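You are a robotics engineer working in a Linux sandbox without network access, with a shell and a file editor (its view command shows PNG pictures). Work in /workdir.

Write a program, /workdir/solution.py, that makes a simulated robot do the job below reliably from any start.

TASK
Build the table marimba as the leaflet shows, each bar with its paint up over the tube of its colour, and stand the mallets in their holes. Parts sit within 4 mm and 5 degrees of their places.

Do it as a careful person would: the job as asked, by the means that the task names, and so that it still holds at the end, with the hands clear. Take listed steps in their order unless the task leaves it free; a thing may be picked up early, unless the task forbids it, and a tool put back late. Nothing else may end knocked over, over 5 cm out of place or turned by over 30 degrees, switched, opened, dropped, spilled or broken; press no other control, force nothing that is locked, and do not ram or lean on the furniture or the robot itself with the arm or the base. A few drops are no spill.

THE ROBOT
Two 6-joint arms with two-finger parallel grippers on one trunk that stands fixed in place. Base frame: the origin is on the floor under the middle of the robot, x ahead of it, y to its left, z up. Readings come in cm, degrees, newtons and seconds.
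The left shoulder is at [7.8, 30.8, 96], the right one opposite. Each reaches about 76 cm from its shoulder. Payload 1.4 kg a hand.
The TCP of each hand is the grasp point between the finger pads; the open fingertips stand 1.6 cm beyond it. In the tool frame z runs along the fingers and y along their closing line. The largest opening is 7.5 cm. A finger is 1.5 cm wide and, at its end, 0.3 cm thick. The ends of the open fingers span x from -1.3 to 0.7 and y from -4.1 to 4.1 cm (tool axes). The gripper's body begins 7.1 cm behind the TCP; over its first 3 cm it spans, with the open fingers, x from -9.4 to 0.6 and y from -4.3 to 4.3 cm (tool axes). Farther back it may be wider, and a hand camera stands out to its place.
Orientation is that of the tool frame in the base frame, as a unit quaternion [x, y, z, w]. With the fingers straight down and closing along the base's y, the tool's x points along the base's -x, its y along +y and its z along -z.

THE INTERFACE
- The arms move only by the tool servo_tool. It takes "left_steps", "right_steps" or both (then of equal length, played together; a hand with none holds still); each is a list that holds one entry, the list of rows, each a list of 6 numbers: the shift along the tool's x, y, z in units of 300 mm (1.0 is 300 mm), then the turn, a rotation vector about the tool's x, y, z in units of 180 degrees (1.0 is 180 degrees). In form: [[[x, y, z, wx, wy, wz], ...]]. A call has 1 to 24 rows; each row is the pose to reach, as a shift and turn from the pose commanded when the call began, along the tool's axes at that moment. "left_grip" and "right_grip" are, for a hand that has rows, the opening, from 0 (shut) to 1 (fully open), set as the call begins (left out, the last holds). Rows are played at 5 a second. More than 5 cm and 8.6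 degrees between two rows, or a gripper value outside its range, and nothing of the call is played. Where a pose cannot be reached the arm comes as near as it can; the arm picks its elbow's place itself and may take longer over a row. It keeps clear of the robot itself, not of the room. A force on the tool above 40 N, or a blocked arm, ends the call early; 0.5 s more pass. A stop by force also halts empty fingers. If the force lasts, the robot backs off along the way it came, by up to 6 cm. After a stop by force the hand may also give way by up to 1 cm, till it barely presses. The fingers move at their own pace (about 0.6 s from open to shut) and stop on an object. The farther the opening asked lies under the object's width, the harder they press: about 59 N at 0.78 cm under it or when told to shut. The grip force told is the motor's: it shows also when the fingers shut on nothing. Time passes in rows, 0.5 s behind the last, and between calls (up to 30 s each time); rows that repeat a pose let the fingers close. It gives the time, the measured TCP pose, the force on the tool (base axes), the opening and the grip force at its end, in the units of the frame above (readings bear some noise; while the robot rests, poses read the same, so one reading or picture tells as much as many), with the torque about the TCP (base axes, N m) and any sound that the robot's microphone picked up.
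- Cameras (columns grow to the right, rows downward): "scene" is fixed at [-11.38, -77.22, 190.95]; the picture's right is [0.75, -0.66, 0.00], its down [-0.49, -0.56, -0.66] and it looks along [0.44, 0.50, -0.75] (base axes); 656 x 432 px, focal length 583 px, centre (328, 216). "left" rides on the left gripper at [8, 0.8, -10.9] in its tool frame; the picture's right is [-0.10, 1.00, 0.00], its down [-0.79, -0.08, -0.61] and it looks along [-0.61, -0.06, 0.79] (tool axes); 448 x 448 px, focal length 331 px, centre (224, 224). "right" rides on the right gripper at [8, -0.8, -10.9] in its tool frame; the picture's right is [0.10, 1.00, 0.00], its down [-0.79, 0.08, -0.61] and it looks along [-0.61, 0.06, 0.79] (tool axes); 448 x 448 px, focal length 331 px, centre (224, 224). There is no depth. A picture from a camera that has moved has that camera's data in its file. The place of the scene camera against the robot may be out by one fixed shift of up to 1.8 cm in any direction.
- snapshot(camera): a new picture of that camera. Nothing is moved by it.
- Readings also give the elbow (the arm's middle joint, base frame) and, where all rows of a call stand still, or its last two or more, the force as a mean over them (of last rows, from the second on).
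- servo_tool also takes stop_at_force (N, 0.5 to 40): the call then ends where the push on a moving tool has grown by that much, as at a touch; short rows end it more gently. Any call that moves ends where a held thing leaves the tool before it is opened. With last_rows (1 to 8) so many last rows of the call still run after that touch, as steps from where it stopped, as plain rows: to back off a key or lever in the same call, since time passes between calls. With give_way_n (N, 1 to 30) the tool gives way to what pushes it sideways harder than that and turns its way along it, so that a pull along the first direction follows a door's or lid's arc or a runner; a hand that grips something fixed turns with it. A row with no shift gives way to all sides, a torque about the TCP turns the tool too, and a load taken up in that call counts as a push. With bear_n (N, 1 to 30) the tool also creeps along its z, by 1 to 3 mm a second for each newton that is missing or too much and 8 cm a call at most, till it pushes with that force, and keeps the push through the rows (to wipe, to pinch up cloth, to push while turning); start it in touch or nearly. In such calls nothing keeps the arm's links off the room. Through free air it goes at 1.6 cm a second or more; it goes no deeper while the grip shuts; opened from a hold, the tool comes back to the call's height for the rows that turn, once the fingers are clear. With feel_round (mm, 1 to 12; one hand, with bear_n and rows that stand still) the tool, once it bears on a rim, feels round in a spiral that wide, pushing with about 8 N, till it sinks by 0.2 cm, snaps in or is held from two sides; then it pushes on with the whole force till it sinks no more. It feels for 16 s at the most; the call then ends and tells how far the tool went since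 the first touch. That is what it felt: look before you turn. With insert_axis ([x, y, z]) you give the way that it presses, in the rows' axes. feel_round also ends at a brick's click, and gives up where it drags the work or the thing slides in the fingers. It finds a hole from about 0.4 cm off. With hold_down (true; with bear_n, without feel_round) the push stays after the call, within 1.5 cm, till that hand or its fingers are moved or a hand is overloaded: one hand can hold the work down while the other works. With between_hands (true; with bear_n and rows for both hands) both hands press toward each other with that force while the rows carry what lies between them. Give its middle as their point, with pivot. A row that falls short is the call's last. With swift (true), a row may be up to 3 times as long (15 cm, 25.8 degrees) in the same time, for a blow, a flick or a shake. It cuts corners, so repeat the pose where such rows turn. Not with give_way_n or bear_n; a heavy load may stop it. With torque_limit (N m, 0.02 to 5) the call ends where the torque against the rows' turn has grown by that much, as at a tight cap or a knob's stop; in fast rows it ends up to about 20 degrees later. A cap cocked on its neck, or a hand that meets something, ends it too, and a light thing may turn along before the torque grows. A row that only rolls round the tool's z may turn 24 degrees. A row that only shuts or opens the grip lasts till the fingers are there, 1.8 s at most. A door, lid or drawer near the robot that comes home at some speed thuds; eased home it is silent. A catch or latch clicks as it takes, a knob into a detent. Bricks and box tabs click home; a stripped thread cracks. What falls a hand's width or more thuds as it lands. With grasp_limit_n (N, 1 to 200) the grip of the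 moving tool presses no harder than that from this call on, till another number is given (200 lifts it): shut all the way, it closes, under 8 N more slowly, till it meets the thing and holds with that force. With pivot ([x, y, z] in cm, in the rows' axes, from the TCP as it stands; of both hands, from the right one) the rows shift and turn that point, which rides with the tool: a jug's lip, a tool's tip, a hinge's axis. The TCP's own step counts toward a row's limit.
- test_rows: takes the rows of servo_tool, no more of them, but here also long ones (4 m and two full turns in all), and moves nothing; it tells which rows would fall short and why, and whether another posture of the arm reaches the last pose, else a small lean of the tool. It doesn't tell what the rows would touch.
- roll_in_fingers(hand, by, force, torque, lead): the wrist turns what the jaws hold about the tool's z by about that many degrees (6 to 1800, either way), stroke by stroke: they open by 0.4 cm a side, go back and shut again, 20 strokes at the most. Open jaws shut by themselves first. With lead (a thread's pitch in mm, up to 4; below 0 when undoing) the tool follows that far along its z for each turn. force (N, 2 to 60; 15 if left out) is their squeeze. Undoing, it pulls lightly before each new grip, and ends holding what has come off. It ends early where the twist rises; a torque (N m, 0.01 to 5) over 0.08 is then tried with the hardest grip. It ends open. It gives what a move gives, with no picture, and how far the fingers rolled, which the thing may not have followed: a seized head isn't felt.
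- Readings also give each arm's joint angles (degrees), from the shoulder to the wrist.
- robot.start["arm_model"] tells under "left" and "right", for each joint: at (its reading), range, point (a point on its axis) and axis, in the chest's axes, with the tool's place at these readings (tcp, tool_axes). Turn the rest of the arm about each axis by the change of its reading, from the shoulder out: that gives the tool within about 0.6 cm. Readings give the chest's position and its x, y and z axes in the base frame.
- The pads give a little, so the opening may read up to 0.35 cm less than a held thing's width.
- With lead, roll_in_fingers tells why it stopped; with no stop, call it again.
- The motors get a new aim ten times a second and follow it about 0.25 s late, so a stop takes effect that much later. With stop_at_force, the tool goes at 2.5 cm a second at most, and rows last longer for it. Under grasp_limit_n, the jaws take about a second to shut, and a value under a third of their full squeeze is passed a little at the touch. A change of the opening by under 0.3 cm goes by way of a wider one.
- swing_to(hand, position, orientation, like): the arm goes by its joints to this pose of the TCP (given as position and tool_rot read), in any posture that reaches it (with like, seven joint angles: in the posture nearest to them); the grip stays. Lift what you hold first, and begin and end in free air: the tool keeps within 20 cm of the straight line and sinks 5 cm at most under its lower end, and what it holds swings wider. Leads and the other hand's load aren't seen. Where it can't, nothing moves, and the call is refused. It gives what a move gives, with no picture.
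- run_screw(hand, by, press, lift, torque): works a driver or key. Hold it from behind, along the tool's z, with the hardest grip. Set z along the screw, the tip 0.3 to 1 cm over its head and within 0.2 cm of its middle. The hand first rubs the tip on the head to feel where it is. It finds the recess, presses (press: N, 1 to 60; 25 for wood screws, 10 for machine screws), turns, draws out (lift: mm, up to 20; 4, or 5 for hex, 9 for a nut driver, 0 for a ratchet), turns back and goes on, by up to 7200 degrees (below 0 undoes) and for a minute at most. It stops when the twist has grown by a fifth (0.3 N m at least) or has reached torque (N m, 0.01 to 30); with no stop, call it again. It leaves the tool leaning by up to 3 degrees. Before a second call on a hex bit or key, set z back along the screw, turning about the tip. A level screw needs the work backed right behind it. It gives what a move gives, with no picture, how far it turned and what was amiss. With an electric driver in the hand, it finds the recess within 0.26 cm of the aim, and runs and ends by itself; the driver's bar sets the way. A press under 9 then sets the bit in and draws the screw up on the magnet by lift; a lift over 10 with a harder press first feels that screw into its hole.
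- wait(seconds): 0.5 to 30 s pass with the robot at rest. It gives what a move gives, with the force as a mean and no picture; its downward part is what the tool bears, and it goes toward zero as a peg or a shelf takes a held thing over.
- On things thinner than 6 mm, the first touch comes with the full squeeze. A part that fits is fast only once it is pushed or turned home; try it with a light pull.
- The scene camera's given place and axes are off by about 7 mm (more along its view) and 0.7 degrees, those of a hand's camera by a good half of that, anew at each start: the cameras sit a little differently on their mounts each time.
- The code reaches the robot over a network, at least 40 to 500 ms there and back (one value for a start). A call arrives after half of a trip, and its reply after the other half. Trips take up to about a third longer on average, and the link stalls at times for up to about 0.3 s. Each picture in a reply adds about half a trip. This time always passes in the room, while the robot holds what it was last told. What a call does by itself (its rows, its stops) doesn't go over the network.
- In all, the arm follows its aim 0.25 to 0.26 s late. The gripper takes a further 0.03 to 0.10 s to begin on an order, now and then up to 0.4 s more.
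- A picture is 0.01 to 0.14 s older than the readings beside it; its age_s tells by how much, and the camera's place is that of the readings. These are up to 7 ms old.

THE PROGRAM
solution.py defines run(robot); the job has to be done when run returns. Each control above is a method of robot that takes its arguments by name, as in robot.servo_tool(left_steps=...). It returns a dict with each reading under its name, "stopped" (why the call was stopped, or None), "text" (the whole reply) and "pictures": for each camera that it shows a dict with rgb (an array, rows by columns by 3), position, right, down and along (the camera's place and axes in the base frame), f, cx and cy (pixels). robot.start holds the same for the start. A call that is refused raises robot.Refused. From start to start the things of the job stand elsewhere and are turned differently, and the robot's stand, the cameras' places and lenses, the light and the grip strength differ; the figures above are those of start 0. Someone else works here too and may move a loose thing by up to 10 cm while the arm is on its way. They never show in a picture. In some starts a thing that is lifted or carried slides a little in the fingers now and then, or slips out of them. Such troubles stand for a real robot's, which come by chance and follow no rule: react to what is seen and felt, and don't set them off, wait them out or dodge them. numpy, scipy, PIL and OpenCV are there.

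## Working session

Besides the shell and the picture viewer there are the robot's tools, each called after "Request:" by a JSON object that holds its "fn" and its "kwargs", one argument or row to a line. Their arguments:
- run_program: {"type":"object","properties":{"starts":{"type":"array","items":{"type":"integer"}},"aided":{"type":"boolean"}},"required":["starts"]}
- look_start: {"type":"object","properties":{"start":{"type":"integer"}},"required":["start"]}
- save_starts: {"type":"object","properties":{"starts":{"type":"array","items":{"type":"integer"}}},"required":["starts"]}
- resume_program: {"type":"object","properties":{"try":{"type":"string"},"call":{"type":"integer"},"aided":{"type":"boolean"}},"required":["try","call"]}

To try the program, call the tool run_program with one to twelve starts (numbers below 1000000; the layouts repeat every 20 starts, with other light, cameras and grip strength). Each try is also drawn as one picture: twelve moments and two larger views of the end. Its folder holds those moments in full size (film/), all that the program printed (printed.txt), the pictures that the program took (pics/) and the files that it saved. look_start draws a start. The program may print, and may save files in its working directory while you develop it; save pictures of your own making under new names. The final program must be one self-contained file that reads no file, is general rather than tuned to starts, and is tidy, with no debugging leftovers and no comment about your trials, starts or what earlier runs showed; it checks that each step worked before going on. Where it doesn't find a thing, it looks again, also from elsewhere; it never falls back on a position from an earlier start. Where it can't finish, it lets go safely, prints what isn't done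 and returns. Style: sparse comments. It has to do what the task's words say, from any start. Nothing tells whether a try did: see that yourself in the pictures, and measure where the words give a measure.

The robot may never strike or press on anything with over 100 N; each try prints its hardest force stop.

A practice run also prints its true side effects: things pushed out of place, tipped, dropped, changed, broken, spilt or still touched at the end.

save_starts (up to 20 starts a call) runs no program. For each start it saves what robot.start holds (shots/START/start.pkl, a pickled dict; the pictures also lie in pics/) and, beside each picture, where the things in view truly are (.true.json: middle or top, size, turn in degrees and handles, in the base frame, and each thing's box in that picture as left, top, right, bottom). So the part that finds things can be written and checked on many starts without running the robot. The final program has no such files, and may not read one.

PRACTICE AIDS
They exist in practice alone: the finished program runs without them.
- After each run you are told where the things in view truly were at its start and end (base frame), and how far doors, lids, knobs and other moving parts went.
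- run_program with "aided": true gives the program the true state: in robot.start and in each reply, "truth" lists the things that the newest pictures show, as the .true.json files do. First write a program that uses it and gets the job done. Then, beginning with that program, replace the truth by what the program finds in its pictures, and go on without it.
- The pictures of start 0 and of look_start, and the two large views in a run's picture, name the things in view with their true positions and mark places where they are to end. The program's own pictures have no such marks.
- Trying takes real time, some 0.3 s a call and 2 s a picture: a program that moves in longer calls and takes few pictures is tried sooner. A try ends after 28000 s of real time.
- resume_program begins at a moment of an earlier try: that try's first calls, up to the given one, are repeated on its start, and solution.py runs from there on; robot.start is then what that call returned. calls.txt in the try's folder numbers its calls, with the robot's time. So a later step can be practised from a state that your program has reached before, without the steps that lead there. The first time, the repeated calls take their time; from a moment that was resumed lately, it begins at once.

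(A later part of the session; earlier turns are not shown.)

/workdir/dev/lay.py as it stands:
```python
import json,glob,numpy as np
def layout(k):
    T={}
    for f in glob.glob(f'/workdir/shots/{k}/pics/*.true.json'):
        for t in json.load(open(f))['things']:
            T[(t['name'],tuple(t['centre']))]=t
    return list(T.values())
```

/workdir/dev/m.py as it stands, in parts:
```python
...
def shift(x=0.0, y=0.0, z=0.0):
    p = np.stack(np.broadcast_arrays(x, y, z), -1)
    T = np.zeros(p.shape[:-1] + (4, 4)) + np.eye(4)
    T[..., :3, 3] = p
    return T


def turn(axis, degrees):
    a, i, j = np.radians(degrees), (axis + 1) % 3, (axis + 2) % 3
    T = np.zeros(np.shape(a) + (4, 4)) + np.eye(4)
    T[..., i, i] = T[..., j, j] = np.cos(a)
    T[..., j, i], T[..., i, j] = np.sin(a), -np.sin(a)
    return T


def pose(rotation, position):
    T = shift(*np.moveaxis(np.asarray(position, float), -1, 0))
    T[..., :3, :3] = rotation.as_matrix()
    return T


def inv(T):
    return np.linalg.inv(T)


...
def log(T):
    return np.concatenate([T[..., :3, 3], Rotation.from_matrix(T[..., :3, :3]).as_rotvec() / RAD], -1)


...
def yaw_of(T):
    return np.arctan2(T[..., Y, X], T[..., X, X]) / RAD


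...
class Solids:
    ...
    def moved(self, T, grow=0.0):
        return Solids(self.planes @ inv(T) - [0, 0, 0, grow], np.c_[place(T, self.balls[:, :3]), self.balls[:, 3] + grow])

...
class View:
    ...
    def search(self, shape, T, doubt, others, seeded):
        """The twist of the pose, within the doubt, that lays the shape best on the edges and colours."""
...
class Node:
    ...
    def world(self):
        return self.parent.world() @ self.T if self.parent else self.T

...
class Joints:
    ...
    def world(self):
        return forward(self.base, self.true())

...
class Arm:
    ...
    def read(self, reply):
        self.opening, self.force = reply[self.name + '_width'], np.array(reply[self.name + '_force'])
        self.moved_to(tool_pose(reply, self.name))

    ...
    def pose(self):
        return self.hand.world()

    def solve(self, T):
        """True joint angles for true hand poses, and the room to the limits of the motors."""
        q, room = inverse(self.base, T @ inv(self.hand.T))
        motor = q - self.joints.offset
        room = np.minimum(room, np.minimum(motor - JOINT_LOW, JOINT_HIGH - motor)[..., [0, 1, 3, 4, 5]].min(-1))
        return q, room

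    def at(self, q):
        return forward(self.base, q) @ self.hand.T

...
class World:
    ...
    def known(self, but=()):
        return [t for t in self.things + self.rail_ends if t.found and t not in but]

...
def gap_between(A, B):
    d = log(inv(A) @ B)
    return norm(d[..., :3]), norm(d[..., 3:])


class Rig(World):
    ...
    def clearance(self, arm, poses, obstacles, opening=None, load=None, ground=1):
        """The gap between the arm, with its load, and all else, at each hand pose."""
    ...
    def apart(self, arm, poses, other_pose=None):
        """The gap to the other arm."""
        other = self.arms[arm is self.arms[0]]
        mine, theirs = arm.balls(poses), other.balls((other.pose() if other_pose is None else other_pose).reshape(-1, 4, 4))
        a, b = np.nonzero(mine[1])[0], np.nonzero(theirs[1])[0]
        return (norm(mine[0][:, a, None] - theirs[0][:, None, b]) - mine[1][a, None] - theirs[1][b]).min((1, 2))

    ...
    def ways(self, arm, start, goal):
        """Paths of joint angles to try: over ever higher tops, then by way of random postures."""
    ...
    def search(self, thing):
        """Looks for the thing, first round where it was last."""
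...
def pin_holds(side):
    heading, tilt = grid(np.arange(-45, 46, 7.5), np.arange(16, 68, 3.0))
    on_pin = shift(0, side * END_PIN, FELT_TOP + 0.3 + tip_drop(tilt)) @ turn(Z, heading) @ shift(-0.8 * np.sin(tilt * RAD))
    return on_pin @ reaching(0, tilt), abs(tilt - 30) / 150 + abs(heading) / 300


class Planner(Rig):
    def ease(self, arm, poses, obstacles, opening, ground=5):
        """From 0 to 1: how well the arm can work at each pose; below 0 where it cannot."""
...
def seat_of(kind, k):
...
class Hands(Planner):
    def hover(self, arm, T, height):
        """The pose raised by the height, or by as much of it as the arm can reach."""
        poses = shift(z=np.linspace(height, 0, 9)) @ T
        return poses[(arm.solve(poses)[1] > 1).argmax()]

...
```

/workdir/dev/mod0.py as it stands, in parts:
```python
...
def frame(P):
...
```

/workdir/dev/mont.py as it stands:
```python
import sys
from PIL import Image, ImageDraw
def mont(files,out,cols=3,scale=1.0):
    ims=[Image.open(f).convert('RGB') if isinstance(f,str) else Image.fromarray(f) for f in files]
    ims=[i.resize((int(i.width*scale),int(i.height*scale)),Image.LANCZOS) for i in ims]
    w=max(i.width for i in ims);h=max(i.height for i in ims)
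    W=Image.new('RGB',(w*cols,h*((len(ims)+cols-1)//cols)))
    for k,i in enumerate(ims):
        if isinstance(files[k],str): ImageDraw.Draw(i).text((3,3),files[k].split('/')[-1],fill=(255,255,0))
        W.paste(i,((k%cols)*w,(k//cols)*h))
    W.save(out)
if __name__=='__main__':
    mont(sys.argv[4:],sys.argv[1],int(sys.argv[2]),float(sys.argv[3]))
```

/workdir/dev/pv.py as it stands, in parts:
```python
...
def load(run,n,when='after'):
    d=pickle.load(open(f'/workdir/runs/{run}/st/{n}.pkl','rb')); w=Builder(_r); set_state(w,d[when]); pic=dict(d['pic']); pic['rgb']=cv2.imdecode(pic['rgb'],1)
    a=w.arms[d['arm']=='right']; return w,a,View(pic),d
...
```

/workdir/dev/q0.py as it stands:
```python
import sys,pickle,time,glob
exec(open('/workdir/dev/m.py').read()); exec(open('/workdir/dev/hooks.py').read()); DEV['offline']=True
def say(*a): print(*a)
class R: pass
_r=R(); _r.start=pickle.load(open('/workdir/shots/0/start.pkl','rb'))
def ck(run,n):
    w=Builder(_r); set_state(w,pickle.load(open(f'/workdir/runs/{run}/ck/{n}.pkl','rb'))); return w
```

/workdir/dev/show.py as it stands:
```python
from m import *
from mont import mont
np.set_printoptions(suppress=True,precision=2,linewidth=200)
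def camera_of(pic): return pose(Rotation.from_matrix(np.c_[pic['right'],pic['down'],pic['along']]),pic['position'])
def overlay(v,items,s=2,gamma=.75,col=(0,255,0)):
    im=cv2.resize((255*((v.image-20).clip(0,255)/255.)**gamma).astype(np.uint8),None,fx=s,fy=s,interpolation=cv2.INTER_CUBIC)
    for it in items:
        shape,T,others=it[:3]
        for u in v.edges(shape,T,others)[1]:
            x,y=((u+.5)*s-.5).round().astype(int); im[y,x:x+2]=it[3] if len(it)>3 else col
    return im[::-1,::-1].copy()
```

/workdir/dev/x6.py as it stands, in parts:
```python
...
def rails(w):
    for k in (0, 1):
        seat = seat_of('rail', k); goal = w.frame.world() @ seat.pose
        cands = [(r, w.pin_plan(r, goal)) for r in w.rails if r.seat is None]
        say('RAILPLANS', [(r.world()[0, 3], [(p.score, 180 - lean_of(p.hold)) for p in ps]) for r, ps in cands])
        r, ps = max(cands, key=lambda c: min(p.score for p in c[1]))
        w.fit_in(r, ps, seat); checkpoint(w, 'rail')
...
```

```bash
cd /workdir/dev; awk -F'[[ ]' '$2>=480 && $2<=580' ../runs/020_start0/log.txt | grep -E 'SET_DOWN|TROUBLE|CHECK|DRAG|FIT_IN' | cut -c1-250; echo; awk -F'[[ ]' '$2>=255 && $2<=275' ../runs/020_start0/log.txt | grep -E 'SET_DOWN|TROUBLE|CHECK|DRAG|FIT_IN|hover|DEEP|DOWN|mv' | cut -c1-250; echo; grep -E 'DRAG|SET_DOWN' ../runs/020_start9/log.txt | cut -c1-200;  cat r1.py
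```

```text
[485 t=676] CHECKPOINT 485 advance
[485 t=676] DRAG orange bar at [ 71.95 -39.44  74.1 ] yaw -82 score 0.16 n 5 push -1.3 tilt 45 q [ -3.  78.  24.  33.  -4. -34.] -> [ 68.49 -41.08] 133
[495 t=697] CHECKPOINT 495 advance
[495 t=697] SET_DOWN orange bar at [ 68.27 -40.72  74.18] yaw -54 right score 0.32 tilt 40 hold [-5.    0.    1.78] goal [46.   -6.   74.18] yaw 105
[505 t=711] TROUBLE no free way for the right arm ['set_down:1324', 'carry:1309', 'travel:1007']
[515 t=741] CHECKPOINT 515 advance
[515 t=741] SET_DOWN orange bar at [ 68.41 -40.64  74.18] yaw -54 right score 0.32 tilt 45 hold [-3.75  0.    1.72] goal [48.   -6.   74.18] yaw 90
[525 t=754] TROUBLE no free way for the right arm ['set_down:1324', 'carry:1309', 'travel:1007']
[535 t=784] CHECKPOINT 535 advance
[535 t=784] SET_DOWN orange bar at [ 68.59 -40.59  74.17] yaw -54 right score 0.32 tilt 45 hold [-3.75  0.    1.72] goal [48.   -6.   74.18] yaw 90
[545 t=798] TROUBLE no free way for the right arm ['set_down:1324', 'carry:1309', 'travel:1007']
[555 t=827] CHECKPOINT 555 advance
[555 t=827] SET_DOWN orange bar at [ 68.72 -40.48  74.17] yaw -53 right score 0.32 tilt 45 hold [-3.75  0.    1.72] goal [48.   -6.   74.18] yaw 90
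[574 t=872] CHECKPOINT 574 advance
[574 t=872] FIT_IN orange bar at [48.06 -5.84 74.2 ] left score 0.38 tilt 35 hold [ 5.   -0.    1.83] goal [65.11  8.99 87.19] yaw 170

[257 t=352] mv left n=25 to [70.2  12.42 91.44] err [-0.33 -0.01 -0.21] dq [-0.04 -0.25  0.29  0.87 -0.11  0.44] last [ 0.3   2.38 -4.25  1.63 -0.47 -0.33] F [-2.1  0.8 -0.6] w 0.22 
[257 t=352] mv right n=25 to [ 63.29 -17.43  91.6 ] err [ 0.25 -0.27 -0.25] dq [-0.11 -0.07  1.01 -1.51 -0.67  0.3 ] last [-0.2   2.69 -4.91  2.29 -0.04 -0.11] F [-3.2  0.1 -0.9] w 0.22 
[260 t=355] mv left n=4 to [70.25 12.44 90.89] err [-0.16 -0.05 -0.25] dq [ 0.02  0.24 -0.56  1.22 -0.34  0.27] last [ 0.01  0.06  0.31 -0.8  -0.   -0.18] F [0.3 0.  0.9] w 0.22 
[260 t=355] mv right n=4 to [ 63.39 -17.55  91.08] err [ 0.34 -0.12 -0.16] dq [-0.04 -0.3   1.34 -1.94 -0.5   0.24] last [-0.07  1.09 -2.13  1.72  0.24 -0.4 ] F [-2.7 -0.5 -0.9] w 0.22 
[262 t=355]   hover 1.0 [-0.19 -0.11  1.92  0.54 -0.1   2.22]
[263 t=357] mv left n=4 to [70.22 12.45 90.53] err [-0.13  0.04  0.06] dq [ 0.    0.2  -1.25  2.07  0.07  0.26] last [-0.   -0.03  0.24 -0.41  0.04 -0.1 ] F [ 1.9 -1.6  0.8] w 0.22 
[263 t=357] mv right n=4 to [ 63.4  -17.56  90.75] err [ 0.47  0.02 -0.03] dq [ 0.02  0.71 -0.95 -0.63 -0.41  0.18] last [-0.05  1.03 -2.09  1.63  0.24 -0.3 ] F [-4.  -0.3 -0.9] w 0.22 
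[265 t=357]   hover 0.65 [-0.27 -0.02  1.83  0.54 -0.01  1.99]
[266 t=360] mv left n=3 to [70.25 12.45 90.34] err [-0.27  0.08 -0.28] dq [ 0.04  0.07 -0.37  1.48 -0.25 -0.24] last [ 0.    0.01  0.33 -0.64 -0.01 -0.12] F [1.7 0.  0.6] w 0.22 
[266 t=360] mv right n=3 to [ 63.44 -17.54  90.57] err [0.86 0.24 0.36] dq [ 0.05 -2.59  5.28 -5.21 -0.11  0.01] last [-0.05  3.66 -7.44  4.48  0.21 -0.41] F [-1.8 -0.5  1.4] w 0.22 
[268 t=360]   hover 0.45 [-0.41  0.05  1.45  0.11  0.02  1.16]
[268 t=360] TROUBLE the right arm cannot reach that far ['fit_in:1333', 'insert:1275', 'lower:1263', 'glide:930']
[269 t=362] mv left n=4 to [69.96 12.57 93.1 ] err [ 0.24 -0.21  1.08] dq [ 0.   -0.74  0.06 -0.96 -0.58 -0.53] last [ 0.   -0.23 -0.96  1.2   0.    0.  ] F [-0.6  0.  -1.8] w 0.22 
[269 t=362] mv right n=4 to [ 61.61 -17.9   93.06] err [ 0.01  0.01 -0.14] dq [ 0.1   1.15 -1.96  1.29 -0.32  0.11] last [ 0.02 -1.66  1.75 -0.08 -0.01 -0.02] F [4.  1.2 1.4] w 0.22 
[271 t=369] mv left n=27 to [44.98 13.29 79.13] err [ 0.04  0.21 -0.34] dq [ 0.5   0.23 -0.53  1.37 -0.53  0.45] last [ 0.06  2.18 -0.16 -2.04 -0.05 -0.04] F [-1.1 -0.5  0.4] w 0.22 
[271 t=369] mv right n=27 to [ 43.02 -17.29  79.25] err [ 0.26 -0.28 -0.05] dq [-0.38  0.14  0.21 -0.88 -0.31  0.12] last [-0.05  1.48  0.15 -1.58  0.04 -0.02] F [ 0.4 -0.4 -0.5] w 0.22 
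[274 t=371] mv left n=2 to [44.88 13.31 78.05] err [-0.04 -0.27 -0.18] dq [-0.15  0.25 -0.35  0.45 -0.44  0.33] last [-0.11  1.08  0.14 -1.47  0.24 -0.2 ] F [0.2 0.3 0.7] w 0.22 
[274 t=371] mv right n=2 to [ 42.77 -17.38  78.4 ] err [0.38 0.06 0.04] dq [ 0.17  0.25 -0.22 -0.72 -0.72 -0.14] last [-0.31  1.16 -1.28  2.04  0.99 -0.61] F [-0.2 -0.1 -1.2] w 0.22 

[318 t=450] SET_DOWN purple bar at [57.13 33.87 74.19] yaw 89 left score 0.43 tilt 10 hold [0.   0.   1.87] goal [46.  26.  74.2] yaw 120
[337 t=482] DRAG red bar at [62.72 37.36 74.17] yaw -90 score 0.31 n 5 push -1.3 tilt 29 q [  1.  70.  32.  50.  -7. -12.] -> [58.91 38.57] -125
[372 t=536] DRAG green bar at [70.69 33.54 74.16] yaw -92 score 0.23 n 7 push -1.3 tilt 37 q [ 10.  77.  27.  39.   8. 101.] -> [66.18 31.61] 138
[410 t=598] SET_DOWN white bar at [ 56.94 -33.02  74.21] yaw -83 right score 0.84 tilt 5 hold [0.   0.   1.84] goal [ 46.  -24.   74.2] yaw -105
[429 t=631] DRAG orange bar at [ 77.65 -31.95  74.14] yaw -62 score 0.00 n 4 push -4.011590993266549 tilt 53 q [ -1.  80.  24.  25.  16. -18.] -> [ 75.91 -33.31] 138
[440 t=653] DRAG orange bar at [ 77.17 -32.19  74.18] yaw -59 score 0.00 n 4 push -3.999938058122766 tilt 53 q [ -1.  79.  25.  24.  16. -18.] -> [ 75.49 -33.64] 141
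[450 t=670] DRAG orange bar at [ 76.8  -32.41  74.18] yaw -56 score 0.00 n 4 push -4.000059662405284 tilt 49 q [ 0. 79. 23. 31. 13. 12.] -> [ 75.21 -33.95] 144
[460 t=688] DRAG orange bar at [ 76.86 -32.39  74.18] yaw -56 score 0.00 n 4 push -3.999793901126153 tilt 49 q [ 0. 79. 22. 31. 13. 12.] -> [ 75.26 -33.92] 144
[470 t=705] DRAG orange bar at [ 76.9  -32.38  74.17] yaw -56 score 0.00 n 4 push -3.9999375537257236 tilt 49 q [ 0. 80. 21. 31. 13. 12.] -> [ 75.3  -33.91] 144
[480 t=722] DRAG orange bar at [ 76.92 -32.37  74.17] yaw -56 score 0.00 n 4 push -4.000262376434025 tilt 53 q [ -2.  77.  31.  21.  16. -18.] -> [ 75.31 -33.9 ] 144
[490 t=739] DRAG blue bar at [ 64.56 -35.34  74.17] yaw -84 score 0.33 n 5 push -1.3 tilt 33 q [  3.  72.  30.  48. -15. -24.] -> [ 61.67 -36.61] 131
[500 t=761] SET_DOWN blue bar at [ 61.27 -36.24  74.18] yaw -53 right score 0.69 tilt 25 hold [-1.25  0.    1.88] goal [ 44.   -40.    74.18] yaw -90
[518 t=785] DRAG orange bar at [ 76.7  -32.48  74.15] yaw -54 score 0.01 n 4 push -1.3 tilt 49 q [ 1. 83. 16. 33. 12. 11.] -> [ 75.16 -34.06] 146
[528 t=806] DRAG orange bar at [ 74.89 -34.14  74.18] yaw -37 score 0.07 n 4 push -1.3 tilt 41 q [ 2. 74. 29. 36. -4. -4.] -> [ 73.87 -36.11] 163
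[538 t=822] SET_DOWN orange bar at [ 73.6  -35.9   74.18] yaw -20 right score 0.32 tilt 45 hold [-3.75  0.    1.72] goal [48.   -6.   74.18] yaw 105
[655 t=997] SET_DOWN purple bar at [45.87 26.11 74.19] yaw 120 left score 0.36 tilt 25 hold [ 2.5  -0.    1.88] goal [48.   14.   74.19] yaw -135
exec(open('/workdir/dev/pv.py').read().split("if __name__")[0])
import os
for run,goalT in (('016_start0',None),('016_start8',(44,30,-30))):
    n=max(int(f[:-4]) for f in os.listdir(f'/workdir/runs/{run}/st'))
    w,a,v,d=load(run,n); t=a.held; print(run,n,t.name,a.pose()[:3,3],t.world()[:3,3],w.table.T[2,3])
    if goalT is None:
        seat=seat_of('bar',t.number); G=w.frame.world()@shift(z=seat.entry)@seat.pose
        if abs(yaw_of(G)+10)>20: G=G@turn(Z,180)
    else: G=w.table.world()@shift(*goalT[:2])@turn(Z,goalT[2])
    goal=w.hover(a,G@inv(t.T),1.8); print('goal',goal[:3,3],a.solve(goal),'start',a.solve(a.pose()))
    t0=time.time(); p=w.route(a,goal); print(time.time()-t0, None if p is None else a.at(p)[::3,:3,3].tolist().__repr__()[:0] or a.at(p)[::3,:3,3].round().tolist()); continue
    obstacles=w.obstacles(); start=a.pose(); arm=a; opening=a.opening
    ends = w.clearance(arm, np.array([start, goal]), obstacles, opening, arm.held); print('ends',ends)
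    low = min(start[Z, 3], goal[Z, 3])
    for height in [0, *np.arange(low + 2.5, 112, 2.5)]:
            up, over = w.raised(arm, start, height), w.raised(arm, goal, height)
            legs = [arm.solve(between(a, b, np.linspace(0, 1, 2 + int(gap_between(a, b)[0]))))[0] for a, b in ((start, up), (over, goal))]
            count = int(max(gap_between(up, over)[0] * 1.2, abs(legs[1][0] - legs[0][-1]).max() / 2)) + 2
            path = np.r_[legs[0], np.linspace(legs[0][-1], legs[1][0], count), legs[1]]
            poses = arm.at(path)
            steps = np.array(gap_between(poses[:-1], poses[1:]))
            way = np.r_[0, np.cumsum(np.maximum(steps[0], steps[1] / 2))]
            wanted = np.minimum(2.2, np.minimum(ends[0] + 0.3 * np.maximum(way - 3, 0), ends[1] + 0.3 * np.maximum(way[-1] - way - 3, 0)))
            c=w.clearance(arm, poses, obstacles, opening, arm.held); k=(c-wanted).argmin()
            who=[o.name for o in w.known([t]) if w.clearance(arm,poses[k:k+1],o.shape.fences.moved(o.world()),opening,t)[0]<c[k]+1e-6]
            print(f'{height:.0f}',up[:3,3],over[:3,3],'k',k,len(path),poses[k][:3,3],f'{c[k]:.2f} {wanted[k]:.2f}',who[:2],w.apart(arm,poses).min())
```

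```bash
cd /workdir/dev; grep -E '^\[50[45] ' ../runs/020_start0/log.txt | cut -c1-100; cat > q5.py <<'E'
exec(open('/workdir/dev/pv.py').read().split("if __name__")[0])
import re
n=int([re.search(r'PIC (\d+)',l)[1] for l in open('/workdir/runs/020_start0/log.txt') if l.startswith('[505 ') and 'PIC' in l][0])
w,a,v,d=load('020_start0',n); t=a.held; arm=a
G=w.table.world()@shift(46,-6)@turn(Z,105)
goal=w.hover(a,G@inv(t.T),1.8); start=a.pose(); print(a.solve(start),a.solve(goal))
obstacles=w.obstacles(); opening=a.opening
ends = w.clearance(arm, np.array([start, goal]), obstacles, opening, arm.held); print('ends',ends)
for i,path in enumerate(w.ways(a,start,goal)):
    poses = arm.at(path)
    steps = np.array(gap_between(poses[:-1], poses[1:]))
    way = np.r_[0, np.cumsum(np.maximum(steps[0], steps[1] / 2))]
    wanted = np.minimum(2.2, np.minimum(ends[0] + 0.3 * np.maximum(way - 3, 0), ends[1] + 0.3 * np.maximum(way[-1] - way - 3, 0)))
    c=w.clearance(arm, poses, obstacles, opening, arm.held); k=(c-wanted).argmin()
    who=[o.name for o in w.known([t]) if w.clearance(arm,poses[k:k+1],o.shape.fences.moved(o.world()),opening,t)[0]<c[k]+1e-6]
    if i<30: print(i,'k',k,len(path),poses[k][:3,3],f'{c[k]:.2f} {wanted[k]:.2f}',who[:2],'%.1f'%w.apart(arm,poses).min(), 'top %.0f'%poses[:,2,3].max())
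print(i)
for o in w.known(): print(o.name,o.world()[:3,3],round(yaw_of(o.world()))) if o.parent is w.table else 0
E
python q5.py
```

```text
[504 t=711] mv right n=4 to [ 65.29 -36.74  78.15] err [-0.19 -0.13 -0.6 ] dq [-0.15  0.9  -0.68  0.
[505 t=711] PIC 215 right at [ 65.06 -36.9   77.61] corr [-0.  0. -0. -0. -0. -0.] 0.1s +orange bar 
[505 t=711] TROUBLE no free way for the right arm ['set_down:1324', 'carry:1309', 'travel:1007']
[505 t=711] RECOVER 
(array([ -0.99,  71.42,  29.08,  53.73, -31.24, -45.75]), np.float64(8.259259886170405)) (array([15.91, 50.66, 67.5 , 60.68, 39.84, 88.48]), np.float64(29.523082553795888))
ends [1.08 0.52]
0 k 58 121 [ 56.41 -24.17  76.12] -5.91 2.20 ['frame', 'red tube'] 51.0 top 78
1 k 61 126 [ 56.37 -24.06  78.51] -3.53 2.20 ['frame', 'red tube'] 50.5 top 80
2 k 71 133 [ 55.52 -22.75  81.07] -1.00 2.20 ['frame'] 49.8 top 83
3 k 87 143 [ 54.18 -20.59  83.69] -0.99 2.20 ['frame'] 49.2 top 85
4 k 63 140 [ 56.53 -25.22  86.14] -1.00 2.20 ['frame'] 48.6 top 88
5 k 60 139 [ 56.1  -25.76  88.6 ] -0.98 2.20 ['frame'] 48.2 top 90
6 k 74 152 [ 55.36 -24.21  91.2 ] -0.69 2.20 ['rail'] 48.0 top 93
7 k 64 137 [ 54.13 -24.86  93.48] -0.67 2.20 ['rail'] 47.8 top 95
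8 k 76 133 [ 50.75 -21.67  95.93] 0.19 2.20 ['rail'] 47.9 top 98
9 k 7 171 [ 63.32 -36.69  84.17] 0.90 2.20 ['rail'] 48.0 top 100
10 k 79 143 [ 53.52 -24.74  89.59] -0.98 2.20 ['frame'] 51.0 top 103
11 k 58 121 [ 56.41 -24.17  76.12] -5.91 2.20 ['frame', 'red tube'] 51.0 top 78
12 k 81 143 [ 48.33 -18.63  92.77] -0.96 2.20 ['frame'] 50.5 top 94
13 k 12 167 [ 63.74 -33.77  81.94] -0.23 2.20 ['rail'] 49.5 top 106
14 k 8 180 [ 63.55 -34.72  84.68] -0.90 2.20 ['rail'] 51.0 top 99
15 k 16 174 [ 64.71 -34.18  85.05] -0.73 2.20 ['rail'] 50.0 top 100
16 k 80 202 [ 49.54 -22.17  85.44] -1.00 2.20 ['frame'] 51.0 top 88
17 k 9 154 [ 63.32 -34.34  83.12] -0.90 2.20 ['frame'] 50.1 top 100
18 k 10 161 [ 64.2  -34.85  82.34] 0.12 2.20 ['rail'] 50.4 top 108
19 k 78 121 [ 57.58 -31.25  85.72] -0.98 2.20 ['frame'] 51.0 top 89
20 k 9 152 [ 62.93 -33.83  84.84] -0.95 2.20 ['rail'] 51.0 top 101
21 k 119 178 [ 45.75 -21.4   93.67] -0.64 2.20 ['rail'] 49.0 top 97
22 k 68 136 [ 51.62 -22.15  86.14] -1.00 2.20 ['frame'] 51.0 top 87
23 k 118 169 [ 51.27 -23.78  92.22] -0.68 2.20 ['white tube'] 51.0 top 107
24 k 65 124 [ 52.45 -27.37  80.55] -3.79 2.20 ['frame', 'red tube'] 50.9 top 82
25 k 82 130 [ 53.39 -19.48  82.8 ] -1.00 2.20 ['frame'] 51.0 top 84
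26 k 58 130 [ 45.15 -20.29  75.66] -10.39 2.20 ['frame', 'red tube'] 50.5 top 87
27 k 86 152 [ 49.56 -28.71  78.15] -5.27 2.20 ['frame', 'red tube'] 49.2 top 85
28 k 81 137 [ 43.24 -15.95  79.72] -7.01 2.20 ['frame', 'red tube'] 51.0 top 83
29 k 8 133 [ 63.68 -34.91  83.6 ] -0.92 2.12 ['rail'] 51.0 top 88
326
frame [63.14 -1.86 74.12] -10
green bar [72.6  32.73 74.12] 79
teal bar [ 49.62 -35.36  74.19] -88
blue bar [ 42.09 -40.35  74.2 ] -60
purple bar [45.93 28.11 74.19] -75
white bar [ 42.02 -23.92  74.18] 75
mallet [ 37.48 -11.22  76.47] -96
mallet [38.52 13.19 76.45] -95
rest [ 37.5  -11.29  74.13] 84
rest [38.53 13.28 74.3 ] -94
```

```bash
cd /workdir/dev; grep -h 'FIT_IN rail' ../runs/020_start*/log.txt | sed 's/hold [^]]*] goal [^]]*]//g' | cut -c1-200; cat > q1.py <<'E'
exec(open('q0.py').read())
import re
n=[int(l.split()[0][1:]) for l in open('/workdir/runs/020_start0/log.txt') if 'FIT_IN rail' in l][0]
w=ck('020_start0',n); print(n)
rail=w.rails[int(w.rails[1].world()[0,3]>w.rails[0].world()[0,3])]; goal=w.frame.world()@seat_of('rail',0).pose
arm=w.arms[1]; grips,costs=pin_holds(-1); ob=w.obstacles([rail])
for T in (rail.world(),goal):
    print(T[:3,3]); print(w.ease(arm,T@grips,ob,2.2).reshape(13,-1)[::2].round(1))
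E
python q1.py; cat off.py
```

```text
[240 t=327] FIT_IN rail at [44.55 -2.04 74.09] left score 0.82 tilt 55  yaw -13 & right score 1.10 tilt 40  yaw -13
[282 t=384] FIT_IN rail at [45.03 -2.18 74.11] left score 0.84 tilt 55  yaw -13 & right score 1.10 tilt 40  yaw -13
[322 t=429] FIT_IN rail at [49.08 -1.92 74.1 ] left score 1.15 tilt 34  yaw -7 & right score 1.16 tilt 31  yaw -7
[272 t=496] FIT_IN rail at [43.74  0.05 74.06] left score 1.02 tilt 52  yaw -8 & right score 1.08 tilt 43  yaw -8
[309 t=557] FIT_IN rail at [50.31  1.46 74.04] left score 1.17 tilt 31  yaw -2 & right score 1.16 tilt 31  yaw -2
[218 t=319] FIT_IN rail at [44.3  -0.38 74.17] left score 1.02 tilt 52  yaw -6 & right score 1.06 tilt 46  yaw -6
[255 t=364] FIT_IN rail at [51.18 -2.28 74.15] left score 1.17 tilt 31  yaw -0 & right score 1.17 tilt 31  yaw -0
240
[49.08 -1.94 74.07]
[[  0.4   0.8   0.9   0.9   0.9   0.9   0.9   0.9   0.9   0.9   0.   -0.9  -1.8  -1.5  -2.6  -7.4 -12.2 -16.9]
 [  0.3   0.8   1.    1.    1.    1.    0.9   0.9   0.9   0.9   0.5  -0.1  -0.5  -0.4  -2.7  -7.6 -12.5 -17.4]
 [  0.5   0.8   1.    1.    1.    1.    1.    1.    1.    1.    0.4   0.2   0.2   0.   -2.8  -7.8 -12.8 -17.8]
 [ -0.5  -0.1   0.3   0.8   1.    1.    1.    1.    1.    1.    0.2  -0.1  -0.1  -0.2  -2.8  -8.  -13.1 -18.2]
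 [  0.5   0.3   0.7   1.    1.    1.    1.    1.    1.    1.    1.    0.7   0.7   0.6  -2.9  -8.1 -13.4 -18.5]
 [  0.5   0.8   1.    1.    1.    1.    1.    1.    1.    1.    1.    1.    1.    1.   -2.8  -8.  -13.2 -18.3]
 [  0.4   0.8   1.    1.    1.    1.    1.    1.    1.    1.    1.    1.    1.    1.   -2.8  -7.8 -12.9 -17.9]]
[67.6  -2.74 85.23]
[[-3.5 -3.3 -3.2 -3.  -2.8 -2.7 -2.5 -2.4 -2.2 -2.1 -1.9 -1.8 -1.6 -1.5 -1.4 -1.2 -1.1 -1. ]
 [-3.2 -2.9 -2.6 -2.3 -2.  -1.7 -1.4 -1.1 -0.8 -0.5 -0.2  0.1  0.3  0.6  0.9  0.9  0.9  0.8]
 [-3.  -2.6 -2.2 -1.8 -1.4 -1.  -0.5 -0.1  0.3  0.7  1.   1.   1.   1.   1.   1.   1.   1. ]
 [-2.9 -2.4 -1.9 -1.4 -0.9 -0.4  0.1  0.6  1.   1.   1.   1.   1.   1.   1.   1.   1.   1. ]
 [-2.8 -2.2 -1.7 -1.2 -0.6 -0.1  0.4  1.   1.   1.   1.   1.   1.   1.   1.   1.   1.   1. ]
 [-2.8 -2.2 -1.7 -1.1 -0.6 -0.   0.5  1.   1.   1.   1.   1.   1.   1.   1.   1.   1.   1. ]
 [-2.8 -2.3 -1.8 -1.3 -0.8 -0.3  0.3  0.8  1.   1.   1.   1.   1.   1.   1.   1.   1.   1. ]]
exec(open('/workdir/dev/pv.py').read().split("if __name__")[0])
from lay import layout
def world_of(k,cls=None):
    w=(cls or Hands)(_r); w.table.T=shift(z=74.3); n={'rail':0,'mallet':0}
    L=layout(k); fy=[t for t in L if t['name']=='marimba frame'][0]['centre'][1]
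    for t in L:
        nm=t['name']; x,y,_=t['centre']; yaw=t.get('yaw',t.get('turn',t.get('yaw_deg')))
        if nm=='marimba frame': w.frame.set_on(w.table,shift(x,y)@turn(Z,yaw+90),0,0)
        elif nm=='pin rail': w.rails[n['rail']].set_on(w.table,shift(x,y)@turn(Z,yaw+90),0,0); n['rail']+=1
        elif nm=='marimba mallet':
            T=shift(x,y)@turn(Z,yaw+(90 if y>fy else -90)); i=n['mallet']; n['mallet']+=1
            w.mallets[i].set_on(w.table,T@STANCES['mallet'],0,0); w.rests[i].set_on(w.table,T,0,0)
        elif 'tube' in nm: w.tubes[PAINTS.index(nm.split('-')[0])].set_on(w.table,shift(x,y),0,0)
        elif 'tipped' in nm: w.bars[PAINTS.index(nm.split('-')[0])].set_on(w.table,shift(x,y)@turn(Z,yaw+90),0,0)
    return w
if __name__=='__main__':
    print(layout(0)[0].keys())
    for k in range(20):
        w=world_of(k)
        for t in w.tubes: t.set_on(w.frame,seat_of('tube',t.number).pose,0,0)
        out=[]
        for r in sorted([r for r in w.rails if r.found],key=lambda r:r.T[0,3]):
            out.append([(round(float(p.score),2),round(180-lean_of(p.hold))) for p in w.pin_plan(r,w.frame.world()@seat_of('rail',0).pose)])
        print(k,w.frame.T[:2,3],round(yaw_of(w.frame.T)),out,'green/orange x',[round(w.bars[i].T[0,3]) for i in (3,1)],len(w.missing()))
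```

```bash
cd /workdir/dev; python pv.py 020_start13 50 52
```

```text
(no output)
```

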